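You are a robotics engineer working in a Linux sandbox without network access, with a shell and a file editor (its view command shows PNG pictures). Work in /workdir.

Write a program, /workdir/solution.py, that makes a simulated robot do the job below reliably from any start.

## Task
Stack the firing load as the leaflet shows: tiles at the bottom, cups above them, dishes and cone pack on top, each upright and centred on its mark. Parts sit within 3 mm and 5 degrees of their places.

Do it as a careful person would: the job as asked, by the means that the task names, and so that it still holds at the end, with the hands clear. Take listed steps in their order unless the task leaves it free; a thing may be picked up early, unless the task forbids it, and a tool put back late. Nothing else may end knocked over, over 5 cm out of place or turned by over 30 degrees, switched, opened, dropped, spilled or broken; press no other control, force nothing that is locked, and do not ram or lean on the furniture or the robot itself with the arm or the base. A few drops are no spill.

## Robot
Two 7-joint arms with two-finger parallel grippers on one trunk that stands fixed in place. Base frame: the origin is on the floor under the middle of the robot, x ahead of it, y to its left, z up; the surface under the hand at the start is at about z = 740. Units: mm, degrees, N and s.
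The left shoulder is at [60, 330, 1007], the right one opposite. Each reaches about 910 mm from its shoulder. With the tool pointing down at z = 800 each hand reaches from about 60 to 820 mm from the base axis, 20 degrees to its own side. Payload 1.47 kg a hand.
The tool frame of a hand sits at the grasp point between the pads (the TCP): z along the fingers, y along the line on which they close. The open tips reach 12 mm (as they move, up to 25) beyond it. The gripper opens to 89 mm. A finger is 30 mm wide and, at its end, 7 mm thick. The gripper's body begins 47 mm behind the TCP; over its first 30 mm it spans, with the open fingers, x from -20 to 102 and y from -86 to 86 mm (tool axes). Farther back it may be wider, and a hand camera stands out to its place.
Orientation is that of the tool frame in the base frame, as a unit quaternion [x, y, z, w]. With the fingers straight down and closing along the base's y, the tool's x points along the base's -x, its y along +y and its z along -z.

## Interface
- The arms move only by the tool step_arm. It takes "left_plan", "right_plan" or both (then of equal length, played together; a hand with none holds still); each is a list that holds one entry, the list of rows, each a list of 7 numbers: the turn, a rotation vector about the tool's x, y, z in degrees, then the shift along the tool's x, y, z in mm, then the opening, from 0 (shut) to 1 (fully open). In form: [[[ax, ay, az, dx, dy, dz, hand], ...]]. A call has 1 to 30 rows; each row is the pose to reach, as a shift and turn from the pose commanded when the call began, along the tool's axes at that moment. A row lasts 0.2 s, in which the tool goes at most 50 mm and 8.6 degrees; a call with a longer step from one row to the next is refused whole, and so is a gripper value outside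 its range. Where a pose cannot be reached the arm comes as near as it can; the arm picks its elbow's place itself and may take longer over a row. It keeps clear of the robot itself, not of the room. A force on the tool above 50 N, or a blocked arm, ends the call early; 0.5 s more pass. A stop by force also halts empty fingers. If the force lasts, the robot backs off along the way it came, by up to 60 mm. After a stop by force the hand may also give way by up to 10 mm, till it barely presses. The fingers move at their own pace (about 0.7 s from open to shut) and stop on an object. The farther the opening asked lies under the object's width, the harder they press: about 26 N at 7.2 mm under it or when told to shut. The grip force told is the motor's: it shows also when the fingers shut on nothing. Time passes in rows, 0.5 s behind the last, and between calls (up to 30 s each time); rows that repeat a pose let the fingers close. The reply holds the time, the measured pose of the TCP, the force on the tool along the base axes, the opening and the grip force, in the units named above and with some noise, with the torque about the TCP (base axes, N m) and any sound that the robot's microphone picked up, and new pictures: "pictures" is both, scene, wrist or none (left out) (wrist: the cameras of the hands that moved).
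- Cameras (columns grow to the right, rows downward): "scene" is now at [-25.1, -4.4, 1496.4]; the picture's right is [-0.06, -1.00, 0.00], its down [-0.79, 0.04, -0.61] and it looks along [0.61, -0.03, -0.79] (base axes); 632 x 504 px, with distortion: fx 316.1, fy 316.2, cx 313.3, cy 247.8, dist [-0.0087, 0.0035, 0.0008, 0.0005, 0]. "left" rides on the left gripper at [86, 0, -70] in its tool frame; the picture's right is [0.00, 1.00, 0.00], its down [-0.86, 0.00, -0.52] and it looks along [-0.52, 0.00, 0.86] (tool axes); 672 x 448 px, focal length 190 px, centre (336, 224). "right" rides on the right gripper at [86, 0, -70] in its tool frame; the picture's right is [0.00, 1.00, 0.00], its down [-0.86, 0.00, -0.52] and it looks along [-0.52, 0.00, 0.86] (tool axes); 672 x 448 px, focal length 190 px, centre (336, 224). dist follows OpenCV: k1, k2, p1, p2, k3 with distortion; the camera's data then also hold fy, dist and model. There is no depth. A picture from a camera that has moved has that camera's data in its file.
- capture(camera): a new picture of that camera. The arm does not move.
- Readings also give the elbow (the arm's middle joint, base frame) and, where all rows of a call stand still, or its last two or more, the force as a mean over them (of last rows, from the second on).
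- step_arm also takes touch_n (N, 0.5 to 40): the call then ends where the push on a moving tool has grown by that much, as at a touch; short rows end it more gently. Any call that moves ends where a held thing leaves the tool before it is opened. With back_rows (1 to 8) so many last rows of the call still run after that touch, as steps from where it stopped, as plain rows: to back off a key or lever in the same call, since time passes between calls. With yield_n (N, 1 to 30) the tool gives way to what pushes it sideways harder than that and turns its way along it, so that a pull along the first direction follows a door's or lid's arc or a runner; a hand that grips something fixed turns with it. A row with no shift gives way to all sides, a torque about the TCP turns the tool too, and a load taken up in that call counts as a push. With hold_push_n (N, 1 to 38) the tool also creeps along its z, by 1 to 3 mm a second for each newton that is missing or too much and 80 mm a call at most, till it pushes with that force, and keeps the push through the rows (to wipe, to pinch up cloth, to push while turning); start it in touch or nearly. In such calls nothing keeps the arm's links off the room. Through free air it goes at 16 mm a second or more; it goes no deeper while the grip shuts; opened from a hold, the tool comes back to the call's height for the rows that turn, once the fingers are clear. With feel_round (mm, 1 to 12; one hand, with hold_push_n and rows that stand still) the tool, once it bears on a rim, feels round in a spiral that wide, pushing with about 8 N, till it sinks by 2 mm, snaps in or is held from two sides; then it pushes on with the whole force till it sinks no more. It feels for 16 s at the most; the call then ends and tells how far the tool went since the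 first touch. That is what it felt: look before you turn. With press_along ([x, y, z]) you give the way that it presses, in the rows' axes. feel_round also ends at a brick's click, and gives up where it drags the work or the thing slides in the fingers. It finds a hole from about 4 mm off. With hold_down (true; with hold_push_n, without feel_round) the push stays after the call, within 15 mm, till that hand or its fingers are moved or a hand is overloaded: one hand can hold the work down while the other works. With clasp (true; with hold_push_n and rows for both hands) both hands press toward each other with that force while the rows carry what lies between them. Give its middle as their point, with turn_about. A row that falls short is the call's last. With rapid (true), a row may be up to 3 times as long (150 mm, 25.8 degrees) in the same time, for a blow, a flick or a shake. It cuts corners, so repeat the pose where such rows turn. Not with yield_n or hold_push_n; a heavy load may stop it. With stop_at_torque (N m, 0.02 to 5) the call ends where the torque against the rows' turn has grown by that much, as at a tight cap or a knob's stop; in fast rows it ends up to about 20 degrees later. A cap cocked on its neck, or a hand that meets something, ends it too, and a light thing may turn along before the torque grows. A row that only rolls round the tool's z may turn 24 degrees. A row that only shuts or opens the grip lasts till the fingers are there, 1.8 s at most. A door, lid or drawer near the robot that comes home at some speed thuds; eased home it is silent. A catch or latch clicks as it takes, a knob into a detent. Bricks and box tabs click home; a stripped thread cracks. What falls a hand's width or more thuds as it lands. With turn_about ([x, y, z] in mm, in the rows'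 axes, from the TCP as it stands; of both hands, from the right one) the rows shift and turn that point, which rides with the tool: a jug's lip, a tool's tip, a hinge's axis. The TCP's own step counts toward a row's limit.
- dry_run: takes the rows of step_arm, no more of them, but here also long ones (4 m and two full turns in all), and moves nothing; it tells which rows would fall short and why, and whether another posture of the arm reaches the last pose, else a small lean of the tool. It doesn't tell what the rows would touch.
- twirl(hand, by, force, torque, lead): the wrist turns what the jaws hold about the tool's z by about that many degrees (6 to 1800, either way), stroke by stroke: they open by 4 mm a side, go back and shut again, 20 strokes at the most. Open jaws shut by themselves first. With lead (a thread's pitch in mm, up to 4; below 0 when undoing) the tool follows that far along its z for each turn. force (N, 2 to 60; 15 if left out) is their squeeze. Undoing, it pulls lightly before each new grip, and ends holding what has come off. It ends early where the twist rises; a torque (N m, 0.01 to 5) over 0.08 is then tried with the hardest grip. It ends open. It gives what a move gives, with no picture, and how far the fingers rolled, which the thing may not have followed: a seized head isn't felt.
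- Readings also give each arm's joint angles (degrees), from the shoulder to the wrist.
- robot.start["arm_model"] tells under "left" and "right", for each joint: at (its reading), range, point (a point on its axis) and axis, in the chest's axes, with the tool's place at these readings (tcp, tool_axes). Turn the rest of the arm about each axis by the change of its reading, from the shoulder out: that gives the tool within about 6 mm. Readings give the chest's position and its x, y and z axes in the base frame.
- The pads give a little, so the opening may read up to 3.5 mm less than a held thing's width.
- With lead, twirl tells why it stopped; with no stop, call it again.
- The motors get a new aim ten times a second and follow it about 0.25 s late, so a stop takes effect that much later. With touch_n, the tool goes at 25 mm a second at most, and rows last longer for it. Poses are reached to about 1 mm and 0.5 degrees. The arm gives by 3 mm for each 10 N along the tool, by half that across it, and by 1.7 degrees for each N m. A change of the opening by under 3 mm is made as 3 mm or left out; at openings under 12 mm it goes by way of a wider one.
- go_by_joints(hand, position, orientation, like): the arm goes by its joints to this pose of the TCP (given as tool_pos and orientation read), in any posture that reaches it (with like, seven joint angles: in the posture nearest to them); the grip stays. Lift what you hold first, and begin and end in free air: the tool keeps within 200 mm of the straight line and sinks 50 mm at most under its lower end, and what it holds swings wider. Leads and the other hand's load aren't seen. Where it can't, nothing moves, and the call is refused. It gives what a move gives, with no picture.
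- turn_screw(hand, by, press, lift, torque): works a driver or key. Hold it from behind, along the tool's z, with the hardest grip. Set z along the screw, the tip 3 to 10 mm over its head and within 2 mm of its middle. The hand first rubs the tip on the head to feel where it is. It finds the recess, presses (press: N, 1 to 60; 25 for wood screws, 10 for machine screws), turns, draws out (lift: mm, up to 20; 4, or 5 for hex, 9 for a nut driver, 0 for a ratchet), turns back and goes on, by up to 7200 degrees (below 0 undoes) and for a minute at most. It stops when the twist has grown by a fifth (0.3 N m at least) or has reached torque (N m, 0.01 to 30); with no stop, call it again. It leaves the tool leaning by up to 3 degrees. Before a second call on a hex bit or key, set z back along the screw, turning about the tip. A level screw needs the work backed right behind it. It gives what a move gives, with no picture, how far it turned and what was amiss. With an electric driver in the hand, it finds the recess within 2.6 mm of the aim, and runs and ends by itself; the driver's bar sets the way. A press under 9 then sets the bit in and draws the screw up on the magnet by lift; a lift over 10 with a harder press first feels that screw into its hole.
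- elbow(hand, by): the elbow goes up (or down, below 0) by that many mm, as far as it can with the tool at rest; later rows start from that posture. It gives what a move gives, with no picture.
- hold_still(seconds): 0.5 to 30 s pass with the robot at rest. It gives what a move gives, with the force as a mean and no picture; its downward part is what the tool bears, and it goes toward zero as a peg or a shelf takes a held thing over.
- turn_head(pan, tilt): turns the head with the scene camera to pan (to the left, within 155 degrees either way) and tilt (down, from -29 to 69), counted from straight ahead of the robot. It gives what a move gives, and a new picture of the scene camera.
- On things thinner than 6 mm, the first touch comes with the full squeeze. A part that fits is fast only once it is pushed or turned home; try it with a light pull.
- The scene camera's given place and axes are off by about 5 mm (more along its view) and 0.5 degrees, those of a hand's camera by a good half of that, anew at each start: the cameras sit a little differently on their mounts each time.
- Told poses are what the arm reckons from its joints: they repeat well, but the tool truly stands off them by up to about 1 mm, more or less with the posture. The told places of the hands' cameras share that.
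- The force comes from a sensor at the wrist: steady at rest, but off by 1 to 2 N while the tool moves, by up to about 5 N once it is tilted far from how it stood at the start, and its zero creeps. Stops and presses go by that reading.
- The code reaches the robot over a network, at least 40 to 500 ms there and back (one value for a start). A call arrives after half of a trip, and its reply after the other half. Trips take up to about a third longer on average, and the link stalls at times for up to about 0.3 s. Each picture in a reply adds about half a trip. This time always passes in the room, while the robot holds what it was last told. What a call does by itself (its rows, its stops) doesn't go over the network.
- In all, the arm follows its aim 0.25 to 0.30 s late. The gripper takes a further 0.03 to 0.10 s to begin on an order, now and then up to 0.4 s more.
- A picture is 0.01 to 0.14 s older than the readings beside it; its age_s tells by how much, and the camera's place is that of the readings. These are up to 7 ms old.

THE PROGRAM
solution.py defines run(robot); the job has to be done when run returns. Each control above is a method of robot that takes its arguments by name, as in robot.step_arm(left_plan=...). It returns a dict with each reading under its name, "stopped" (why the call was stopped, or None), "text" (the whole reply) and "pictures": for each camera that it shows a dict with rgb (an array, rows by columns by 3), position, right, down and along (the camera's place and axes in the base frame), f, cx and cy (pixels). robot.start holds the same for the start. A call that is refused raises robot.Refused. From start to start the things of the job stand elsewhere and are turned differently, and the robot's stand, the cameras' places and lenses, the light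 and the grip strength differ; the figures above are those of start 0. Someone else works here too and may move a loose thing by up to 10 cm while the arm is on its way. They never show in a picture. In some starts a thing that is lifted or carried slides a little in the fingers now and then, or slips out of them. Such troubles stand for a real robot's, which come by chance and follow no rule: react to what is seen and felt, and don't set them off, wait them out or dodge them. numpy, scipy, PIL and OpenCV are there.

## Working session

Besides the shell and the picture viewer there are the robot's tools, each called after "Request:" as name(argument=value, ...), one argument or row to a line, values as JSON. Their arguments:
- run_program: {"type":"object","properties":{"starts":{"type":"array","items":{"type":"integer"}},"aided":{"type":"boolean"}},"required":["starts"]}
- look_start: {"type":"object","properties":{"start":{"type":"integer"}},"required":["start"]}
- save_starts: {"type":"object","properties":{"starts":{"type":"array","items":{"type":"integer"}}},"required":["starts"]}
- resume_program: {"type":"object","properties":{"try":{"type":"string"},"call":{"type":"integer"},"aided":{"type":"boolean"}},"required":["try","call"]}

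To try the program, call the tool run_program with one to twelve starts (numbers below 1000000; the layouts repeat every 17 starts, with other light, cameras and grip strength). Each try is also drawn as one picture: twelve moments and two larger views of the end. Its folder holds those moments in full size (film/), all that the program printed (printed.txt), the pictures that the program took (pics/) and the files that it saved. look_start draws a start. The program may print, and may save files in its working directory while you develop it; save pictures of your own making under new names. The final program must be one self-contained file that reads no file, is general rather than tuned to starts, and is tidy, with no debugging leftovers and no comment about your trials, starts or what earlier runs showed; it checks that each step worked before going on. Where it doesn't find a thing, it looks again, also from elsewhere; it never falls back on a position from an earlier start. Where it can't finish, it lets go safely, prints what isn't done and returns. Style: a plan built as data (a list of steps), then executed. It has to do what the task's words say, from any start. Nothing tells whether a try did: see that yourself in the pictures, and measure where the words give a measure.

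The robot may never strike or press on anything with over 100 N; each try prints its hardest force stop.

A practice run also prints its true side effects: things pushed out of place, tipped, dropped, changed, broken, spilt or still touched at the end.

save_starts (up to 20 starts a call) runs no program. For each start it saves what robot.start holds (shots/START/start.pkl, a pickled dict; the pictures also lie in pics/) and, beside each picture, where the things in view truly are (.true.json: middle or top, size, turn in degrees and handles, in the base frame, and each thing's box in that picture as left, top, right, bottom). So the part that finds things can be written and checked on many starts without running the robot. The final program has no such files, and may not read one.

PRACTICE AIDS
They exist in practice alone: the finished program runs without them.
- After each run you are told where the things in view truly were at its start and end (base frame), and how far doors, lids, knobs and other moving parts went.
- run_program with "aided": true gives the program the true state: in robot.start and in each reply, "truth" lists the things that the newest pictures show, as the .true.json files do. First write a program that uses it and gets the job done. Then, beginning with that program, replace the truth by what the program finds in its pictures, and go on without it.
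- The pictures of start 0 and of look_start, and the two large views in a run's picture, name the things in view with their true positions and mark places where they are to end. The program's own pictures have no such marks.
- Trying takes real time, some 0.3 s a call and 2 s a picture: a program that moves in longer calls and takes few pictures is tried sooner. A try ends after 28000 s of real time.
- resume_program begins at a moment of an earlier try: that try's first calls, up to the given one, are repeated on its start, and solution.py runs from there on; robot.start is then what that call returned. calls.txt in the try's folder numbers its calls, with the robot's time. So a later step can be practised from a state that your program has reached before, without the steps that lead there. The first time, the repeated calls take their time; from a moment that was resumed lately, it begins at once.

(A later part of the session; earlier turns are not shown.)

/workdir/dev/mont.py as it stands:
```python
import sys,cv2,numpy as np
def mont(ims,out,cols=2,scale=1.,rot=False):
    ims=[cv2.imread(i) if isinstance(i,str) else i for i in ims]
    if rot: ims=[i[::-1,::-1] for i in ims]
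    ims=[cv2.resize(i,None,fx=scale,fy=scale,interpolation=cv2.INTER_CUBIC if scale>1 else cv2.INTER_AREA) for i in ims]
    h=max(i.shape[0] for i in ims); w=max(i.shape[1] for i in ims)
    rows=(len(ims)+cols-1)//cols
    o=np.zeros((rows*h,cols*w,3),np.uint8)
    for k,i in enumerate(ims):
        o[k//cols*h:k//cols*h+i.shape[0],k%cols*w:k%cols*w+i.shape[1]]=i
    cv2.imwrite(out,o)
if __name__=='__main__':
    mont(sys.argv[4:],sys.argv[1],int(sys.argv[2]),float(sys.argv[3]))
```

```bash
cd /workdir; grep -E "^(touch|   still|b|leaf)" runs/004_start0/printed.txt | cut -c1-190; ls runs/004_start0/pics | grep png | tr '\n' ' '
python3 - <<'E'
import sys,pickle; sys.path.insert(0,'dev')
from mont import *
L=pickle.load(open('runs/004_start0/log.pkl','rb'))
D={t:r['pictures'][c]['rgb'][:,:,::-1] for t,c,r in L}
mont([D['leafA'][::-1,::-1][60:330,130:560],D['leafB'][::-1,::-1][60:330,130:560]],'dev/a.png',1,3.2)
mont([D[k] for k in ['p_around','p_grip','p_lift','under1','under2','b-135']],'dev/b.png',3,1,True)
E
```

```text
touch1.0 8.8 [410.0, -119.7, 752.6] [0.0, 1.0, 0.0, 0.0] F [0.1, -0.1, -0.2] w 88.7 0.2 [74.7, 18.7, -40.6, 140.8, 27.1, 27.3, -168.7] stopped in row 22 (right hand): the force on the tool c
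   still 10.0 [410.0, -119.7, 752.6] [0.0, 1.0, 0.0, 0.0] F [0.1, 0.3, -0.2] w 88.7 0.1 [74.7, 18.7, -40.6, 140.8, 27.1, 27.3, -168.7] None
touch0.8 16.4 [410.0, -120.6, 758.6] [0.0, 1.0, 0.0, 0.0] F [0.8, 0.0, 0.6] w 70.7 0.1 [74.8, 17.3, -41.2, 141.1, 24.8, 27.9, -167.2] stopped in row 16 (right hand): the force on the tool ch
   still 17.6 [409.9, -120.5, 758.6] [0.0, 1.0, 0.0, 0.0] F [0.2, 0.0, 0.4] w 70.7 0.0 [74.9, 17.3, -41.2, 141.1, 24.8, 27.9, -167.2] None
touch0.6 23.1 [410.6, -120.1, 762.4] [0.0, 1.0, 0.0, 0.0] F [0.1, 0.0, 0.4] w 52.7 0.0 [74.8, 16.5, -41.4, 141.1, 23.3, 28.4, -166.1] stopped in row 12 (right hand): the force on the tool ch
   still 24.3 [410.5, -120.1, 762.4] [0.0, 1.0, 0.0, 0.0] F [0.2, 0.1, 0.1] w 52.7 0.0 [74.8, 16.5, -41.4, 141.1, 23.3, 28.4, -166.1] None
touch0.5 29.5 [410.8, -119.9, 763.8] [0.0, 1.0, 0.0, 0.0] F [0.5, -0.2, 0.7] w 43.9 0.1 [74.5, 16.2, -41.2, 141.1, 22.6, 28.5, -165.6] stopped in row 10 (right hand): the force on the tool c
   still 30.6 [410.7, -120.0, 763.8] [0.0, 1.0, 0.0, 0.0] F [0.1, 0.1, 0.4] w 43.9 0.1 [74.5, 16.2, -41.2, 141.1, 22.6, 28.5, -165.6] None
touch0.4 35.8 [410.1, -120.0, 764.7] [0.0, 1.0, 0.0, 0.0] F [0.5, -0.2, 0.1] w 34.0 0.0 [74.3, 15.8, -40.9, 141.2, 21.9, 28.5, -165.0] stopped in row 9 (right hand): the force on the tool ch
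   still 37.0 [410.0, -119.9, 764.7] [0.0, 1.0, 0.0, 0.0] F [0.3, -0.1, 0.2] w 34.0 0.1 [74.3, 15.8, -40.9, 141.2, 21.9, 28.5, -165.0] None
touch0.3 41.9 [410.4, -119.8, 765.2] [0.0, 1.0, 0.0, 0.0] F [-0.3, -0.1, 0.2] w 26.8 0.4 [73.9, 15.6, -40.6, 141.2, 21.5, 28.5, -164.7] stopped in row 8 (right hand): the force on the tool c
   still 43.1 [410.4, -119.7, 765.2] [0.0, 1.0, 0.0, 0.0] F [-0.2, -0.1, 0.0] w 26.8 0.0 [73.9, 15.6, -40.6, 141.2, 21.5, 28.5, -164.7] None
touch0.2 48.2 [409.5, -119.4, 765.4] [0.0, 1.0, 0.0, 0.0] F [0.1, -0.1, -0.1] w 18.0 0.2 [73.6, 15.4, -40.2, 141.3, 21.1, 28.4, -164.3] stopped in row 10 (right hand): the force on the tool 
   still 49.3 [409.6, -119.4, 765.4] [0.0, 1.0, 0.0, 0.0] F [0.1, -0.2, -0.3] w 18.0 0.0 [73.6, 15.4, -40.2, 141.3, 21.1, 28.4, -164.3] None
touch0.0 54.6 [410.7, -119.3, 764.6] [0.0, 1.0, 0.0, 0.0] F [0.3, 0.1, 0.4] w 0.0 21.4 [72.9, 15.6, -39.6, 141.1, 21.2, 28.3, -164.5] stopped in row 10 (right hand): the force on the tool ch
   still 55.8 [410.7, -119.3, 764.6] [0.0, 1.0, 0.0, 0.0] F [0.3, 0.2, 0.2] w 0.0 21.4 [72.9, 15.6, -39.6, 141.1, 21.2, 28.3, -164.5] None
b0 59.6 [637.4, -73.7, 880.0] [-0.001, 1.0, 0.0, -0.001] F [0.1, -0.1, -0.1] w 88.7 0.1 [50.7, 42.5, -38.6, 79.6, 27.2, 67.4, -171.1] None
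b-45 62.2 [638.0, -74.1, 851.1] [0.382, 0.924, 0.001, 0.0] F [0.4, 0.1, -0.1] w 88.7 0.0 [55.6, 47.8, -46.3, 80.9, 35.9, 66.5, -130.7] None
b-90 64.7 [638.6, -73.6, 849.2] [0.708, 0.706, 0.001, 0.001] F [0.0, 0.0, -0.1] w 88.7 0.0 [58.9, 51.2, -52.5, 80.3, 41.6, 68.7, -88.0] None
b-135 67.5 [637.3, -74.5, 850.4] [0.925, 0.381, 0.001, 0.0] F [0.2, 0.3, 0.1] w 88.7 0.2 [61.9, 54.2, -58.5, 80.3, 46.8, 71.3, -45.3] None
b-180 70.0 [638.7, -73.7, 850.0] [1.0, 0.001, -0.002, 0.0] F [-0.2, -0.4, 0.0] w 88.7 0.0 [63.9, 58.9, -64.9, 78.7, 53.3, 75.6, -3.0] None
b-225 72.6 [637.9, -74.0, 850.1] [0.925, -0.381, 0.0, 0.002] F [0.4, -0.2, 0.0] w 88.7 0.0 [65.7, 62.0, -69.6, 78.8, 57.6, 77.9, 40.4] None
b-270 75.2 [638.0, -74.0, 849.8] [0.707, -0.707, 0.0, 0.001] F [0.1, -0.2, 0.1] w 88.7 0.1 [66.6, 64.9, -73.4, 78.4, 61.5, 80.4, 84.5] None
leafA 87.2 [780.2, -119.5, 830.0] [-0.001, 0.976, -0.001, 0.217] F [-0.2, 0.1, -0.1] w 88.7 0.0 [29.2, 50.7, -16.3, 75.7, 6.9, 31.4, -163.9] None
leafB 89.2 [790.1, -39.6, 820.7] [0.001, 0.976, 0.003, 0.216] F [0.3, 0.2, -0.2] w 88.7 0.1 [32.3, 61.2, -16.0, 57.6, 4.9, 39.5, -155.8] None
leafC 91.1 [799.6, 39.2, 869.9] [-0.127, 0.957, 0.033, 0.258] F [-0.1, -0.2, -0.2] w 88.7 0.2 [31.8, 66.6, -10.1, 41.4, 2.5, 43.0, -166.3] None
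000_left.png 000_right.png 000_scene.png 003_right.png 009_right.png 015_right.png 021_right.png 027_right.png 033_right.png 039_right.png 045_right.png 052_right.png 054_right.png 057_right.png 059_right.png 062_right.png 064_right.png 067_right.png 073_right.png 075_right.png 077_right.png 084_left.png 086_left.png 089_left.png 091_left.png 094_left.png 099_left.png 101_left.png 103_left.png 105_left.png 110_right.png 113_right.png 114_scene.png 
```

View /workdir/dev/a.png

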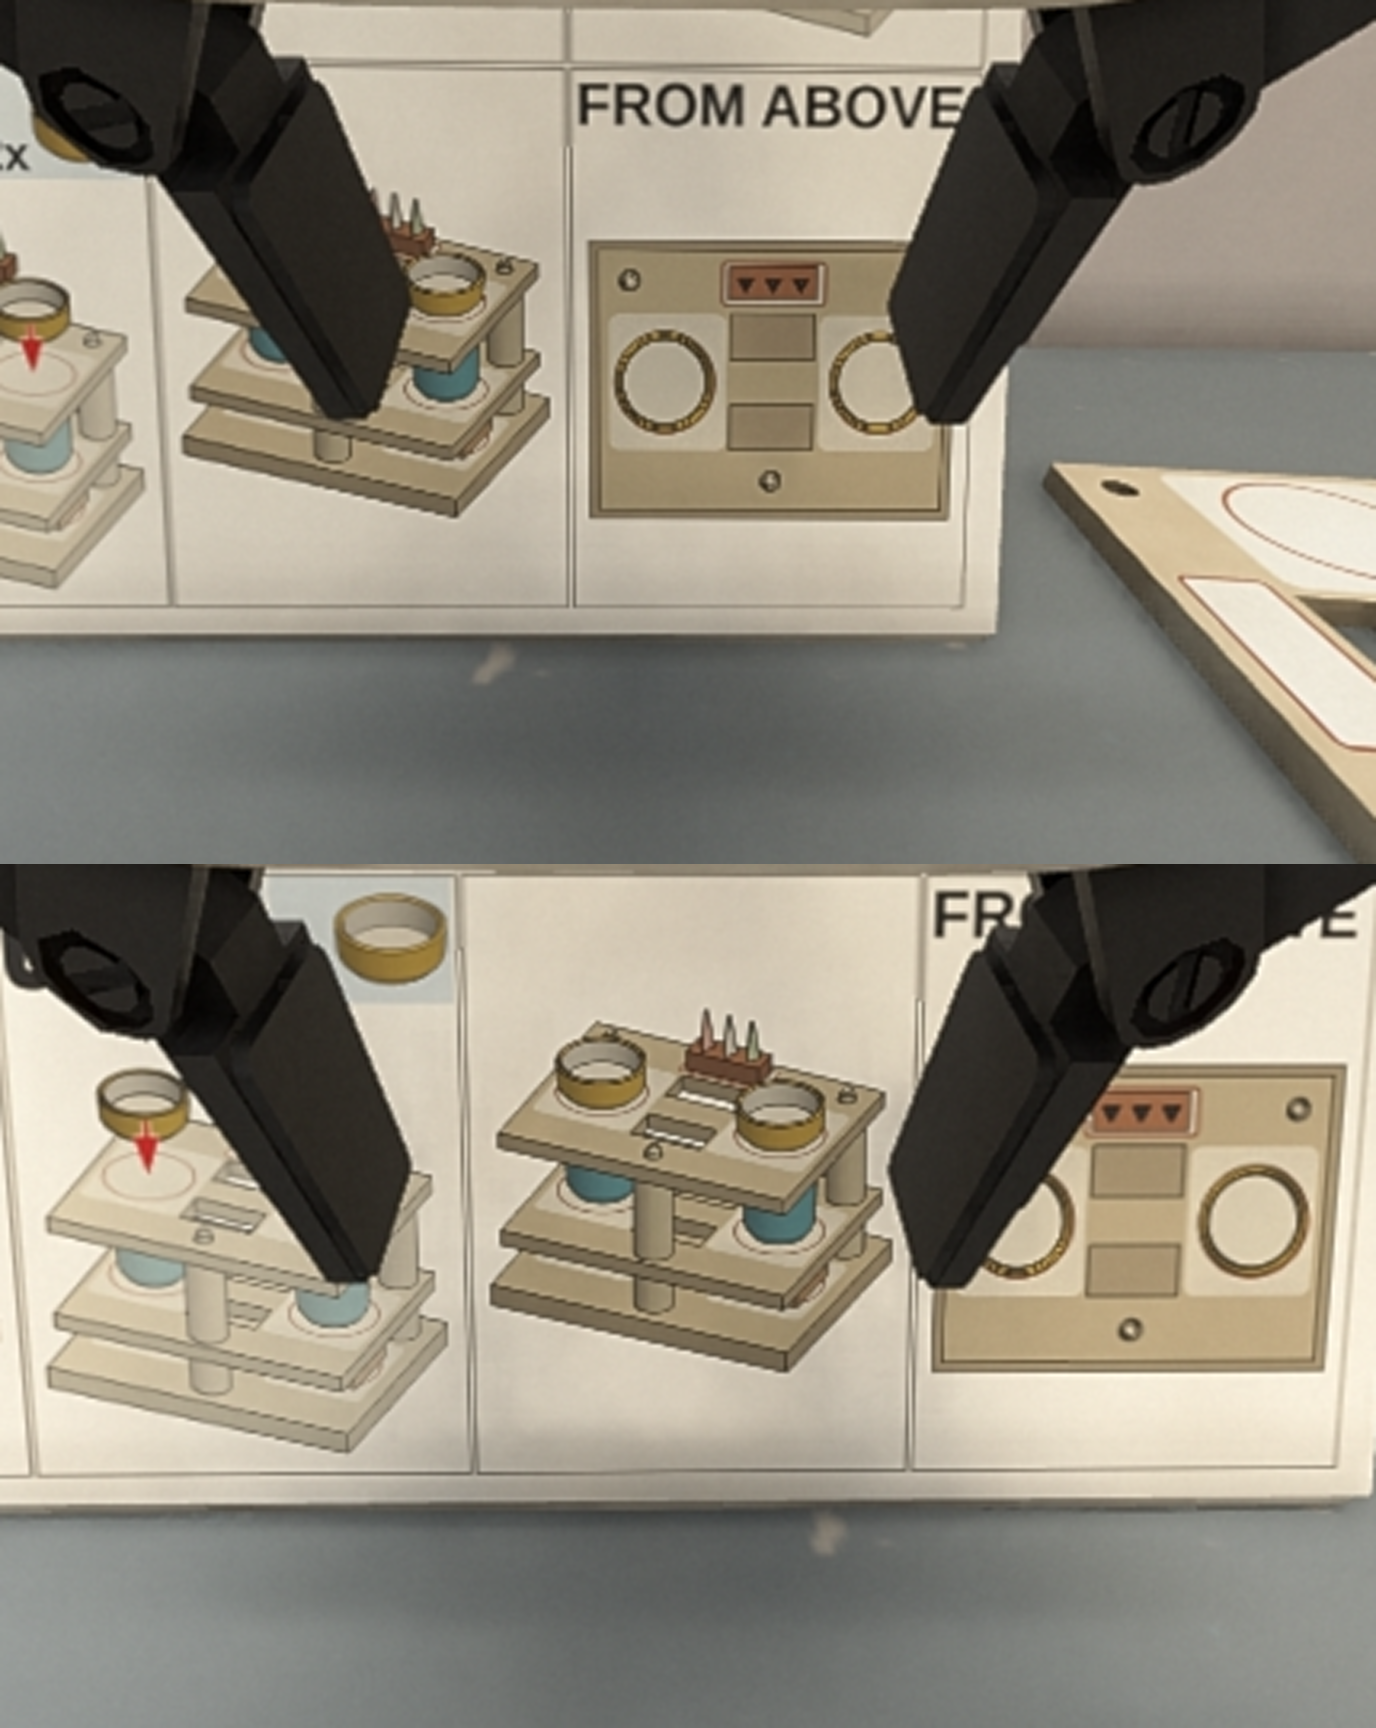

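View /workdir/dev/b.png

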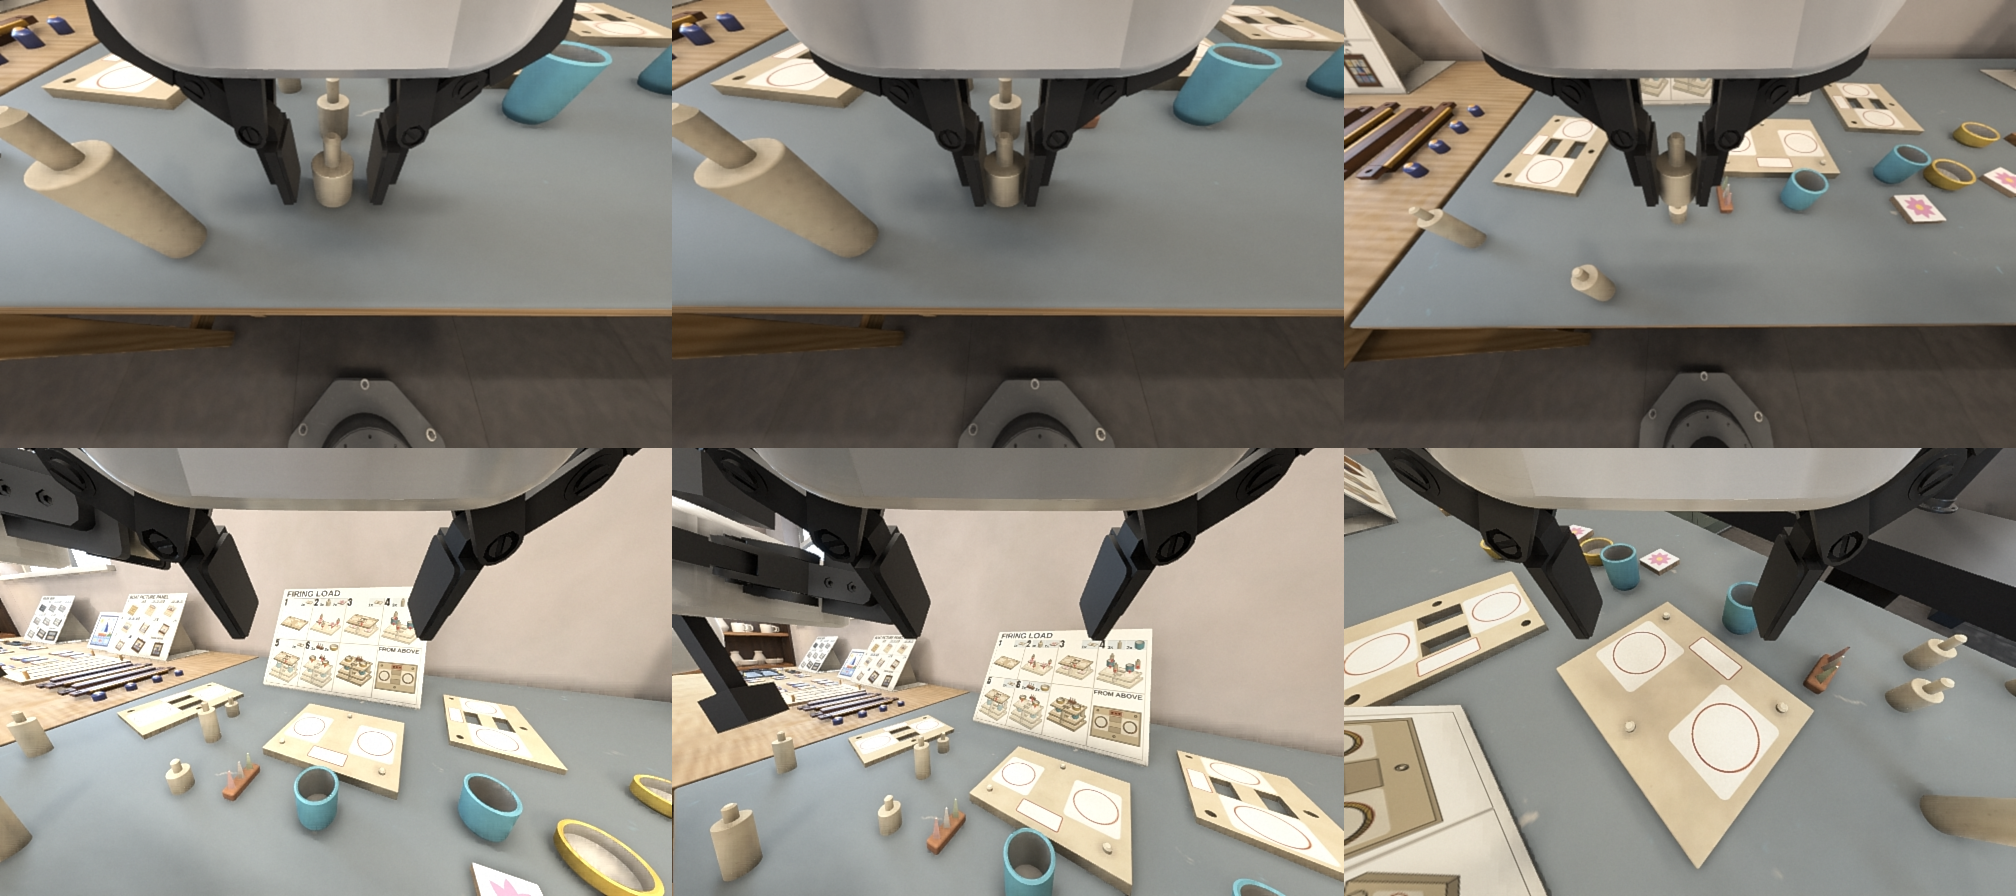

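```bash
cd /workdir; cat > dev/util.py <<'E'
import sys,pickle,numpy as np,cv2
sys.path.insert(0,'/workdir/dev')
from mont import mont
from scipy.spatial.transform import Rotation as Rot
def rz(a): return Rot.from_euler('z',a,degrees=True).as_matrix()
def proj(c,P):
    d=P-c['position']; z=d@c['along']
    return np.stack([c['cx']+c['f']*(d@c['right'])/z,c['cy']+c['f']*(d@c['down'])/z],-1)
def ortho(c,cen,yaw,w,h,res=0.25):
    xs=np.arange(-w,w,res)+res/2; ys=np.arange(h,-h,-res)-res/2
    X,Y=np.meshgrid(xs,ys); P=np.stack([X,Y,0*X],-1)@rz(yaw).T+cen
    uv=proj(c,P).astype(np.float32)
    im=cv2.remap(np.ascontiguousarray(c['rgb'][:,:,::-1]),uv[...,0],uv[...,1],cv2.INTER_CUBIC)
    return im
def grid(im,w,h,res=0.25,step=10):
    im=im.copy()
    for x in range(-w//step*step,w+1,step):
        u=int((x+w)/res); cv2.line(im,(u,0),(u,im.shape[0]),(0,0,0) if x%50==0 else (150,150,150),1)
    for y in range(-h//step*step,h+1,step):
        v=int((h-y)/res); cv2.line(im,(0,v),(im.shape[1],v),(0,0,0) if y%50==0 else (150,150,150),1)
    return im
def load(run):
    L=pickle.load(open(run+'/log.pkl','rb'))
    return {t:dict(r['pictures'][c],reply=r,hand=c) for t,c,r in L}
E
python3 - <<'E'
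import sys; sys.path.insert(0,'dev')
from util import *
D=load('runs/004_start0')
a=grid(ortho(D['b0'],np.array([638,-74,754.]),88,110,90),110,90)
b=grid(ortho(D['s60'],np.array([631,293,750.]),-11,110,90),110,90)
mont([a,b],'dev/a.png',2,1)
for k in ['b0','b-90','s0','s120']:
    c=D[k]; r=c['reply']; h=c['hand']
    R=Rot.from_quat(r[h+'_orientation']).as_matrix()
    print(R.T@(c['position']-r[h+'_tool_pos']),R.T@c['right'],R.T@c['down'],R.T@c['along'],c['f'],c['age_s'])
print(D['b0']['reply']['text'])
E
```

```text
Traceback (most recent call last):
  File "<stdin>", line 9, in <module>
KeyError: 'right_orientation'
```

View /workdir/dev/a.png

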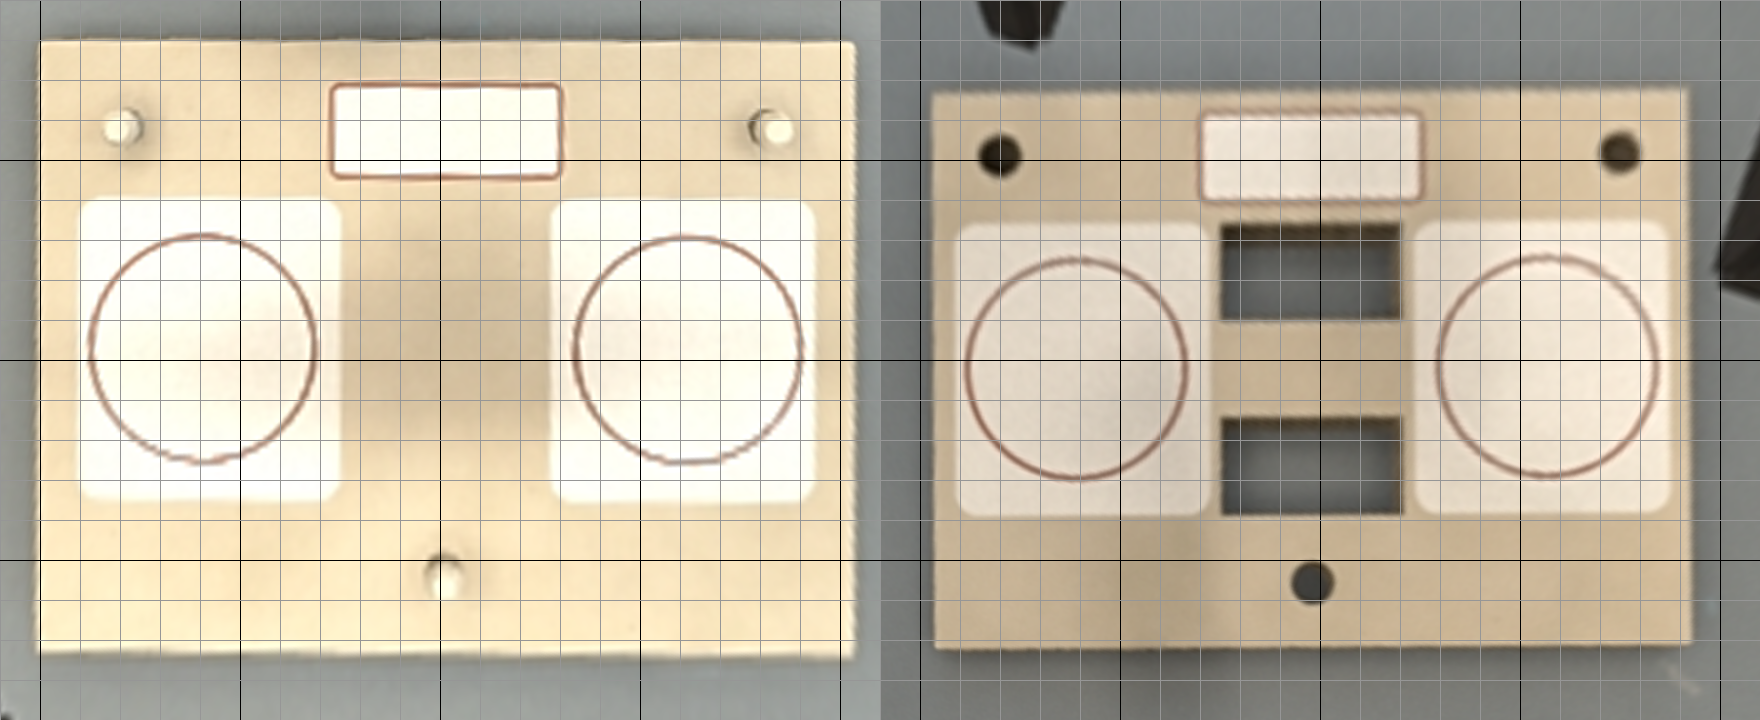

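```bash
cd /workdir; cat > dev/meas.py <<'E'
import sys; sys.path.insert(0,'/workdir/dev')
from util import *
from scipy.optimize import least_squares
from scipy.ndimage import map_coordinates, gaussian_filter1d
def circle(c,r,z,n):
    a=np.arange(n)*2*np.pi/n; N=np.stack([np.cos(a),np.sin(a),0*a],1)
    return np.array([c[0],c[1],z])+r*N,N
def rect(c,hx,hy,z,nx,ny,m=3):
    P=[];N=[]
    for s in(-1,1):
        for t in np.linspace(-hx+m,hx-m,nx): P.append([c[0]+t,c[1]+s*hy,z]);N.append([0,s,0])
        for t in np.linspace(-hy+m,hy-m,ny): P.append([c[0]+s*hx,c[1]+t,z]);N.append([s,0,0])
    return np.array(P,float),np.array(N,float)
def cam(c,k):
    R=np.stack([c['right'],c['down'],c['along']],1)
    U,_,Vt=np.linalg.svd(R);R=U@Vt
    return c['position']+R@k[:3], R@Rot.from_rotvec(k[3:6],degrees=True).as_matrix(), c['f']*(1+k[6]/100), k[7]/100
def pr(c,k,P):
    p,R,f,k1=cam(c,k); d=(P-p)@R; x=d[:,:2]/d[:,2:]
    x=x*(1+k1*(x**2).sum(1,keepdims=True))
    return x*f+[c['cx'],c['cy']]
def search(img,uv,n,kind,rng):
    t=np.arange(-rng-2,rng+2.01,.25)
    tan=np.stack([-n[:,1],n[:,0]],1)
    pro=0
    for o in(-1,0,1):
        q=uv[:,None]+t[None,:,None]*n[:,None]+o*tan[:,None]
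        pro=pro+map_coordinates(img,[q[...,1],q[...,0]],order=1,mode='nearest')/3
    if kind=='ridge': r=gaussian_filter1d(pro,4,axis=1,order=2)*16
    else: r=gaussian_filter1d(pro,3,axis=1,order=1)*4*(-1 if kind=='in' else 1)
    r=r[:,8:-8];t=t[8:-8]
    i=np.clip(r.argmax(1),1,len(t)-2);j=np.arange(len(i))
    a,b,c=r[j,i-1],r[j,i],r[j,i+1]
    off=t[i]+.25*np.clip(.5*(a-c)/np.minimum(a-2*b+c,-1e-9),-1,1)
    return uv+off[:,None]*n,b
def fit(views,model,x0,free,k0,kfree,show=None,rngs=(8,6,4,3,2,2),prior=None):
    x=dict(x0);k=np.array(k0,float)
    def world(x):
        out=[]
        for P,N,kind in model(x):
            R=rz(x['yaw']);out.append((P@R.T+[x['x'],x['y'],x['z']],N@R.T,kind))
        return out
    for rng in rngs:
        obs=[]
        W=world(x)
        for c in views:
            g=c['rgb'].astype(float)[...,1]; o=[]
            for P,N,kind in W:
                uv=pr(c,k,P);T=np.cross([0,0,1],N);t=pr(c,k,P+.1*T)-uv;t/=np.linalg.norm(t,axis=1,keepdims=True)
                n=np.stack([t[:,1],-t[:,0]],1);n*=np.sign(((pr(c,k,P+.1*N)-uv)*n).sum(1))[:,None]
                q,s=search(g,uv,n,kind,rng)
                lo=map_coordinates(cv2.erode(g,np.ones((7,7))),[q[:,1],q[:,0]],order=0,mode='nearest')
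                ok=(s>3)&(uv[:,0]>3)&(uv[:,0]<668)&(uv[:,1]>3)&(uv[:,1]<360)
                if kind=='ridge': ok&=lo>60
                o.append((q,n,ok))
            obs.append(o)
        def res(v,split=False):
            xx=dict(x);xx.update(zip(free,v));kk=k.copy();kk[kfree]=v[len(free):]
            W=world(xx);r=[]
            for c,o in zip(views,obs):
                r.append([((pr(c,kk,P)-q)*n).sum(1)[ok] for (P,N,_),(q,n,ok) in zip(W,o)])
            if split: return r
            return np.concatenate([a for b in r for a in b])
        s=least_squares(res,[x[f] for f in free]+list(k[kfree]),loss='cauchy',f_scale=max(.3,rng/6))
        x.update(zip(free,s.x));k[kfree]=s.x[len(free):]
    r=res(s.x,True)
    print({a:round(float(b),2) for a,b in x.items()},k.round(2))
    print(' med res per view',[round(float(np.median(np.abs(np.concatenate(b)))),2) for b in r])
    return x,k
if __name__=='__main__':
    D=load('runs/004_start0')
    def marks(x):
        return [(*circle((s*x['rx'],x['ry']),x['rr'],0,60),'ridge') for s in(-1,1)]+[(*rect((0,x['qy']),x['qw'],x['qh'],0,14,5),'ridge')]
    def bottom(x): return marks(x)+[(*rect((0,0),x['hx'],x['hy'],0,30,24),'in')]
    def slotted(x): return bottom(x)+[(*circle((s*x['px'],x['py']),x['pr'],0,16),'out') for s in(-1,1)]+[(*circle((0,x['py2']),x['pr'],0,16),'out')]+[(*rect((0,s*x['sy']),x['sw'],x['sh'],0,10,5,2),'out') for s in(-1,1)]
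    m=dict(rx=59,ry=0,rr=27.5,qy=53,qw=28,qh=11.5)
    V=[D[k] for k in D if k[0]=='b']
    for kf in ([0,1,2,3,4,5],[0,1,2,3,4,5,6,7]):
        x0=dict(x=638,y=-74,z=755,yaw=88,hx=100,hy=75,**m)
        fit(V,bottom,x0,[a for a in x0],np.zeros(8),kf)
    V=[D[k] for k in D if k[0]=='s']
    for kf in ([0,1,2,3,4,5],[0,1,2,3,4,5,6,7]):
        x0=dict(x=631,y=293,z=750,yaw=-11,hx=95,hy=70,px=77.5,py=53.5,py2=-53.5,pr=5.5,sy=24,sw=23,sh=12,**m)
        fit(V,slotted,x0,[a for a in x0 if a!='z'],np.zeros(8),kf)
    print(D['b0']['reply'].keys(),D['b0']['reply']['text'])
E
time python3 dev/meas.py
```

```text
{'x': 638.82, 'y': -74.52, 'z': 758.84, 'yaw': 87.35, 'hx': 98.99, 'hy': 74.19, 'rx': 58.75, 'ry': -0.14, 'rr': 27.18, 'qy': 52.76, 'qw': 27.77, 'qh': 11.25} [-0.37  4.6   4.22 -0.02 -0.47  0.32  0.    0.  ]
 med res per view [0.07, 0.1, 0.12, 0.12, 0.17, 0.11, 0.1]
{'x': 638.81, 'y': -74.52, 'z': 757.59, 'yaw': 87.0, 'hx': 99.03, 'hy': 74.25, 'rx': 58.81, 'ry': -0.14, 'rr': 27.2, 'qy': 52.83, 'qw': 27.8, 'qh': 11.26} [ 0.11  4.13  5.24  0.03 -0.64  0.62 -0.15  0.28]
 med res per view [0.07, 0.1, 0.11, 0.13, 0.15, 0.11, 0.1]
{'x': 631.07, 'y': 293.54, 'z': 750.0, 'yaw': -15.5, 'hx': 107.72, 'hy': 79.42, 'px': 88.49, 'py': 61.3, 'py2': -61.24, 'pr': 5.99, 'sy': 27.79, 'sw': 25.94, 'sh': 14.01, 'rx': 67.03, 'ry': -0.09, 'rr': 31.01, 'qy': 60.32, 'qw': 31.72, 'qh': 12.97} [  6.29   3.49 -23.27  -0.24  -2.41   4.18   0.     0.  ]
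 med res per view [0.11, 0.11, 0.09, 0.11, 0.11]
{'x': 631.07, 'y': 293.53, 'z': 750.0, 'yaw': -15.39, 'hx': 107.69, 'hy': 79.39, 'px': 88.45, 'py': 61.27, 'py2': -61.21, 'pr': 5.99, 'sy': 27.78, 'sw': 25.93, 'sh': 14.0, 'rx': 67.01, 'ry': -0.09, 'rr': 31.0, 'qy': 60.29, 'qw': 31.7, 'qh': 12.96} [  6.11   3.4  -23.42  -0.26  -2.35   4.09   0.13  -0.04]
 med res per view [0.1, 0.11, 0.09, 0.11, 0.11]
dict_keys(['stopped', 'text', 'taken', 'pictures']) taken
real	0m13.240s
user	0m22.088s
sys	0m0.240s
```

```bash
cd /workdir; cat > dev/meas2.py <<'E'
from meas import *
D=load('runs/004_start0');E=load('runs/003_start0')
def marks(x):
    return [(*circle((s*x['rx'],x['ry']),x['rr'],0,60),'ridge') for s in(-1,1)]+[(*rect((0,x['qy']),x['qw'],x['qh'],0,14,5),'ridge')]
def bottom(x): return marks(x)+[(*rect((0,0),x['hx'],x['hy'],0,30,24),'in')]
def slotted(x): return bottom(x)+[(*circle((s*x['px'],x['py']),x['pr'],0,16),'out') for s in(-1,1)]+[(*circle((0,x['py2']),x['pr'],0,16),'out')]+[(*rect((0,s*x['sy']),x['sw'],x['sh'],0,10,5,2),'out') for s in(-1,1)]
m=dict(rx=59,ry=0,rr=27.5,qy=53,qw=28,qh=11.5)
V=[D[k] for k in D if k[0]=='s']+[E[k] for k in('slot','slot2','slot3','prop','bottom')]
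for kf in ([0,1,2,3,4,5],[0,1,2,3,4,5,6,7]):
    x0=dict(x=631,y=293,z=750,yaw=-11,hx=95,hy=70,px=77.5,py=53.5,py2=-53.5,pr=5.5,sy=24,sw=23,sh=12,**m)
    x,kl=fit(V,slotted,x0,[a for a in x0 if a!='z'],np.zeros(8),kf)
V=[E[k] for k in('bottom','bottom2','cone','prop')]
x0=dict(x=638,y=-74,z=755,yaw=88,hx=100,hy=75,**m)
fit(V,bottom,x0,[a for a in x0],kl,[])
V=[D[k] for k in D if k[0]=='b']+[E['cups'],E['tile'],D['under1']]
x0=dict(x=638,y=-74,z=755,yaw=88,hx=100,hy=75,**m)
x,kr=fit(V,bottom,x0,[a for a in x0],np.zeros(8),[0,1,2,3,4,5])
x,kr=fit(V,bottom,x0,[a for a in x0 if a not in('rx','z')],np.zeros(8),[0,1,2,3,4,5])
pickle.dump((kl,kr),open('dev/k0.pkl','wb'))
E
cd dev; ln -sfn ../runs runs; ln -sfn . dev; time python3 meas2.py
```

```text
{'x': 631.08, 'y': 293.45, 'z': 750.0, 'yaw': -10.61, 'hx': 95.12, 'hy': 70.1, 'px': 78.19, 'py': 54.1, 'py2': -54.07, 'pr': 5.29, 'sy': 24.53, 'sw': 22.93, 'sh': 12.35, 'rx': 59.17, 'ry': -0.05, 'rr': 27.37, 'qy': 53.29, 'qw': 28.03, 'qh': 11.46} [-1.26  1.61  0.59 -0.3   0.03 -0.04  0.    0.  ]
 med res per view [0.12, 0.13, 0.1, 0.11, 0.13, 0.08, 0.18, 0.1, 0.21, 0.18]
{'x': 631.08, 'y': 293.45, 'z': 750.0, 'yaw': -10.6, 'hx': 95.18, 'hy': 70.1, 'px': 78.18, 'py': 54.1, 'py2': -54.05, 'pr': 5.29, 'sy': 24.52, 'sw': 22.92, 'sh': 12.35, 'rx': 59.17, 'ry': -0.04, 'rr': 27.37, 'qy': 53.28, 'qw': 28.02, 'qh': 11.45} [-1.27  1.52 -0.03 -0.34  0.04 -0.05  0.4  -0.06]
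 med res per view [0.11, 0.13, 0.1, 0.11, 0.13, 0.09, 0.15, 0.08, 0.21, 0.18]
{'x': 637.77, 'y': -73.85, 'z': 754.64, 'yaw': 88.14, 'hx': 99.43, 'hy': 74.49, 'rx': 58.98, 'ry': -0.66, 'rr': 27.25, 'qy': 52.4, 'qw': 27.94, 'qh': 11.41} [-1.27  1.52 -0.03 -0.34  0.04 -0.05  0.4  -0.06]
 med res per view [0.1, 0.1, 0.14, 0.27]
{'x': 638.77, 'y': -74.53, 'z': 755.27, 'yaw': 88.13, 'hx': 99.32, 'hy': 74.46, 'rx': 58.96, 'ry': -0.2, 'rr': 27.26, 'qy': 52.86, 'qw': 27.86, 'qh': 11.3} [-1.36  2.89  6.71 -0.   -0.09 -0.36  0.    0.  ]
 med res per view [0.07, 0.08, 0.13, 0.14, 0.18, 0.13, 0.11, 0.14, 0.23, 0.15]
{'x': 638.77, 'y': -74.52, 'z': 755.0, 'yaw': 88.12, 'hx': 99.37, 'hy': 74.5, 'rx': 59.0, 'ry': -0.2, 'rr': 27.27, 'qy': 52.88, 'qw': 27.87, 'qh': 11.3} [-1.34  2.82  6.85  0.02 -0.1  -0.36  0.    0.  ]
 med res per view [0.08, 0.08, 0.12, 0.15, 0.17, 0.13, 0.11, 0.15, 0.22, 0.18]
real	0m16.669s
user	0m24.825s
sys	0m0.180s
```

```bash
cd /workdir; python3 - <<'E'
import sys; sys.path.insert(0,'dev')
from util import *
D=load('runs/004_start0');E=load('runs/003_start0')
def crop(c,P,h=45,s=4.4):
    u,v=proj(c,np.array(P,float)); im=np.pad(c['rgb'][:,:,::-1],((100,100),(100,100),(0,0)))
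    u=int(u)+100;v=int(v)+100
    return cv2.resize(im[v-h:v+h,u-h:u+h][::-1,::-1],(396,396),interpolation=cv2.INTER_CUBIC)
ims=[crop(D['p_around'],[421,86,765]),crop(D['p_grip'],[421,86,765],70),crop(E['cone'],[516,17,755]),crop(D['b-135'],[516,17,755],30),
crop(E['cups'],[566,-257,762]),crop(E['cups'],[557,-341,750]),crop(E['tile'],[497,-259,745]),crop(D['open1.0'],[516,-89,762]),
crop(D['under2'],[516,17,755],30),crop(D['under1'],[557,-341,750],60),crop(E['bottom2'],[638+54,-74,757],20),crop(D['under1'],[516,-89,762],35)]
mont(ims,'dev/a.png',4,1)
for s in range(0,17,3):
    d=pickle.load(open(f'shots/{s}/start.pkl','rb'))
    print([(p['f'],p['cx'],p['cy'],p.get('dist')) for p in d['pictures'].values()],d['chest position'],d['chest axes'][0])
E
```

```text
[(316.1, 313.3, 247.8, array([-0.0087,  0.0035,  0.0008,  0.0005,  0.    ])), (189.5, 336.0, 224.0, None), (189.5, 336.0, 224.0, None)] [-0.2, 0.0, 1007.0] [1.0, -0.0002, 0.0]
[(271.4, 313.3, 247.8, array([-0.0087,  0.0035,  0.0008,  0.0005,  0.    ])), (189.5, 336.0, 224.0, None), (189.5, 336.0, 224.0, None)] [-0.1, -0.1, 1006.9] [1.0, -0.0002, 0.0]
[(254.5, 313.3, 247.8, array([-0.0087,  0.0035,  0.0008,  0.0005,  0.    ])), (189.5, 336.0, 224.0, None), (189.5, 336.0, 224.0, None)] [0.0, 0.0, 1007.0] [1.0, -0.0002, 0.0]
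[(282.1, 313.3, 247.8, array([-0.0087,  0.0035,  0.0008,  0.0005,  0.    ])), (189.5, 336.0, 224.0, None), (189.5, 336.0, 224.0, None)] [-0.1, -0.0, 1007.0] [1.0, -0.0002, 0.0]
[(315.3, 313.3, 247.8, array([-0.0087,  0.0035,  0.0008,  0.0005,  0.    ])), (189.5, 336.0, 224.0, None), (189.5, 336.0, 224.0, None)] [0.1, -0.0, 1007.0] [1.0, -0.0002, 0.0]
[(257.5, 313.3, 247.8, array([-0.0087,  0.0035,  0.0008,  0.0005,  0.    ])), (189.5, 336.0, 224.0, None), (189.5, 336.0, 224.0, None)] [-0.1, -0.1, 1007.0] [1.0, -0.0002, 0.0]
```

View /workdir/dev/a.png

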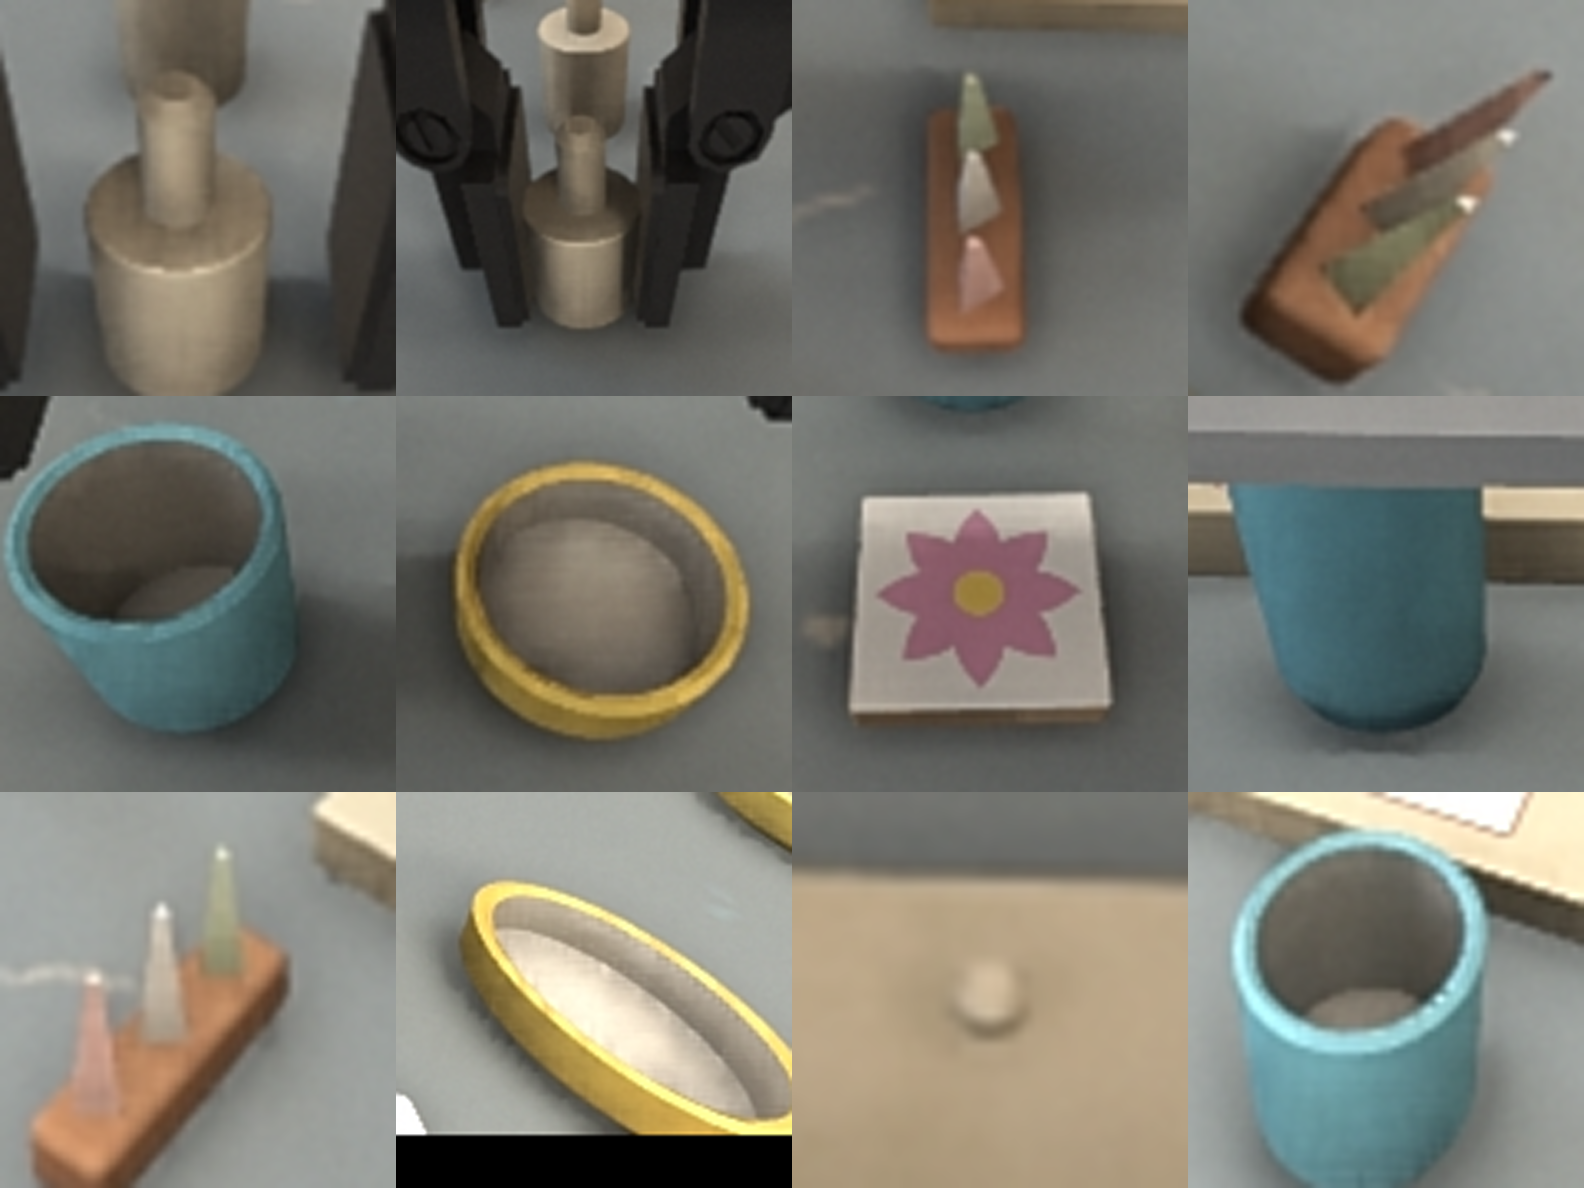

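Request:
save_starts(
  starts=[17,18,19,20,21,22,23,24,25,26,27,28,29,30,31,32,33,1000,5003,90001],
)

```text
shots/17: start.pkl, pics/000_scene.true.json, pics/000_right.true.json, pics/000_left.true.json
shots/18: start.pkl, pics/000_scene.true.json, pics/000_right.true.json, pics/000_left.true.json
shots/19: start.pkl, pics/000_scene.true.json, pics/000_right.true.json, pics/000_left.true.json
shots/20: start.pkl, pics/000_scene.true.json, pics/000_right.true.json, pics/000_left.true.json
shots/21: start.pkl, pics/000_scene.true.json, pics/000_right.true.json, pics/000_left.true.json
shots/22: start.pkl, pics/000_scene.true.json, pics/000_right.true.json, pics/000_left.true.json
shots/23: start.pkl, pics/000_scene.true.json, pics/000_right.true.json, pics/000_left.true.json
shots/24: start.pkl, pics/000_scene.true.json, pics/000_right.true.json, pics/000_left.true.json
shots/25: start.pkl, pics/000_scene.true.json, pics/000_right.true.json, pics/000_left.true.json
shots/26: start.pkl, pics/000_scene.true.json, pics/000_right.true.json, pics/000_left.true.json
shots/27: start.pkl, pics/000_scene.true.json, pics/000_right.true.json, pics/000_left.true.json
shots/28: start.pkl, pics/000_scene.true.json, pics/000_right.true.json, pics/000_left.true.json
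shots/29: start.pkl, pics/000_scene.true.json, pics/000_right.true.json, pics/000_left.true.json
shots/30: start.pkl, pics/000_scene.true.json, pics/000_right.true.json, pics/000_left.true.json
shots/31: start.pkl, pics/000_scene.true.json, pics/000_right.true.json, pics/000_left.true.json
shots/32: start.pkl, pics/000_scene.true.json, pics/000_right.true.json, pics/000_left.true.json
shots/33: start.pkl, pics/000_scene.true.json, pics/000_right.true.json, pics/000_left.true.json
shots/1000: start.pkl, pics/000_scene.true.json, pics/000_right.true.json, pics/000_left.true.json
shots/5003: start.pkl, pics/000_scene.true.json, pics/000_right.true.json, pics/000_left.true.json
shots/90001: start.pkl, pics/000_scene.true.json, pics/000_right.true.json, pics/000_left.true.json
```

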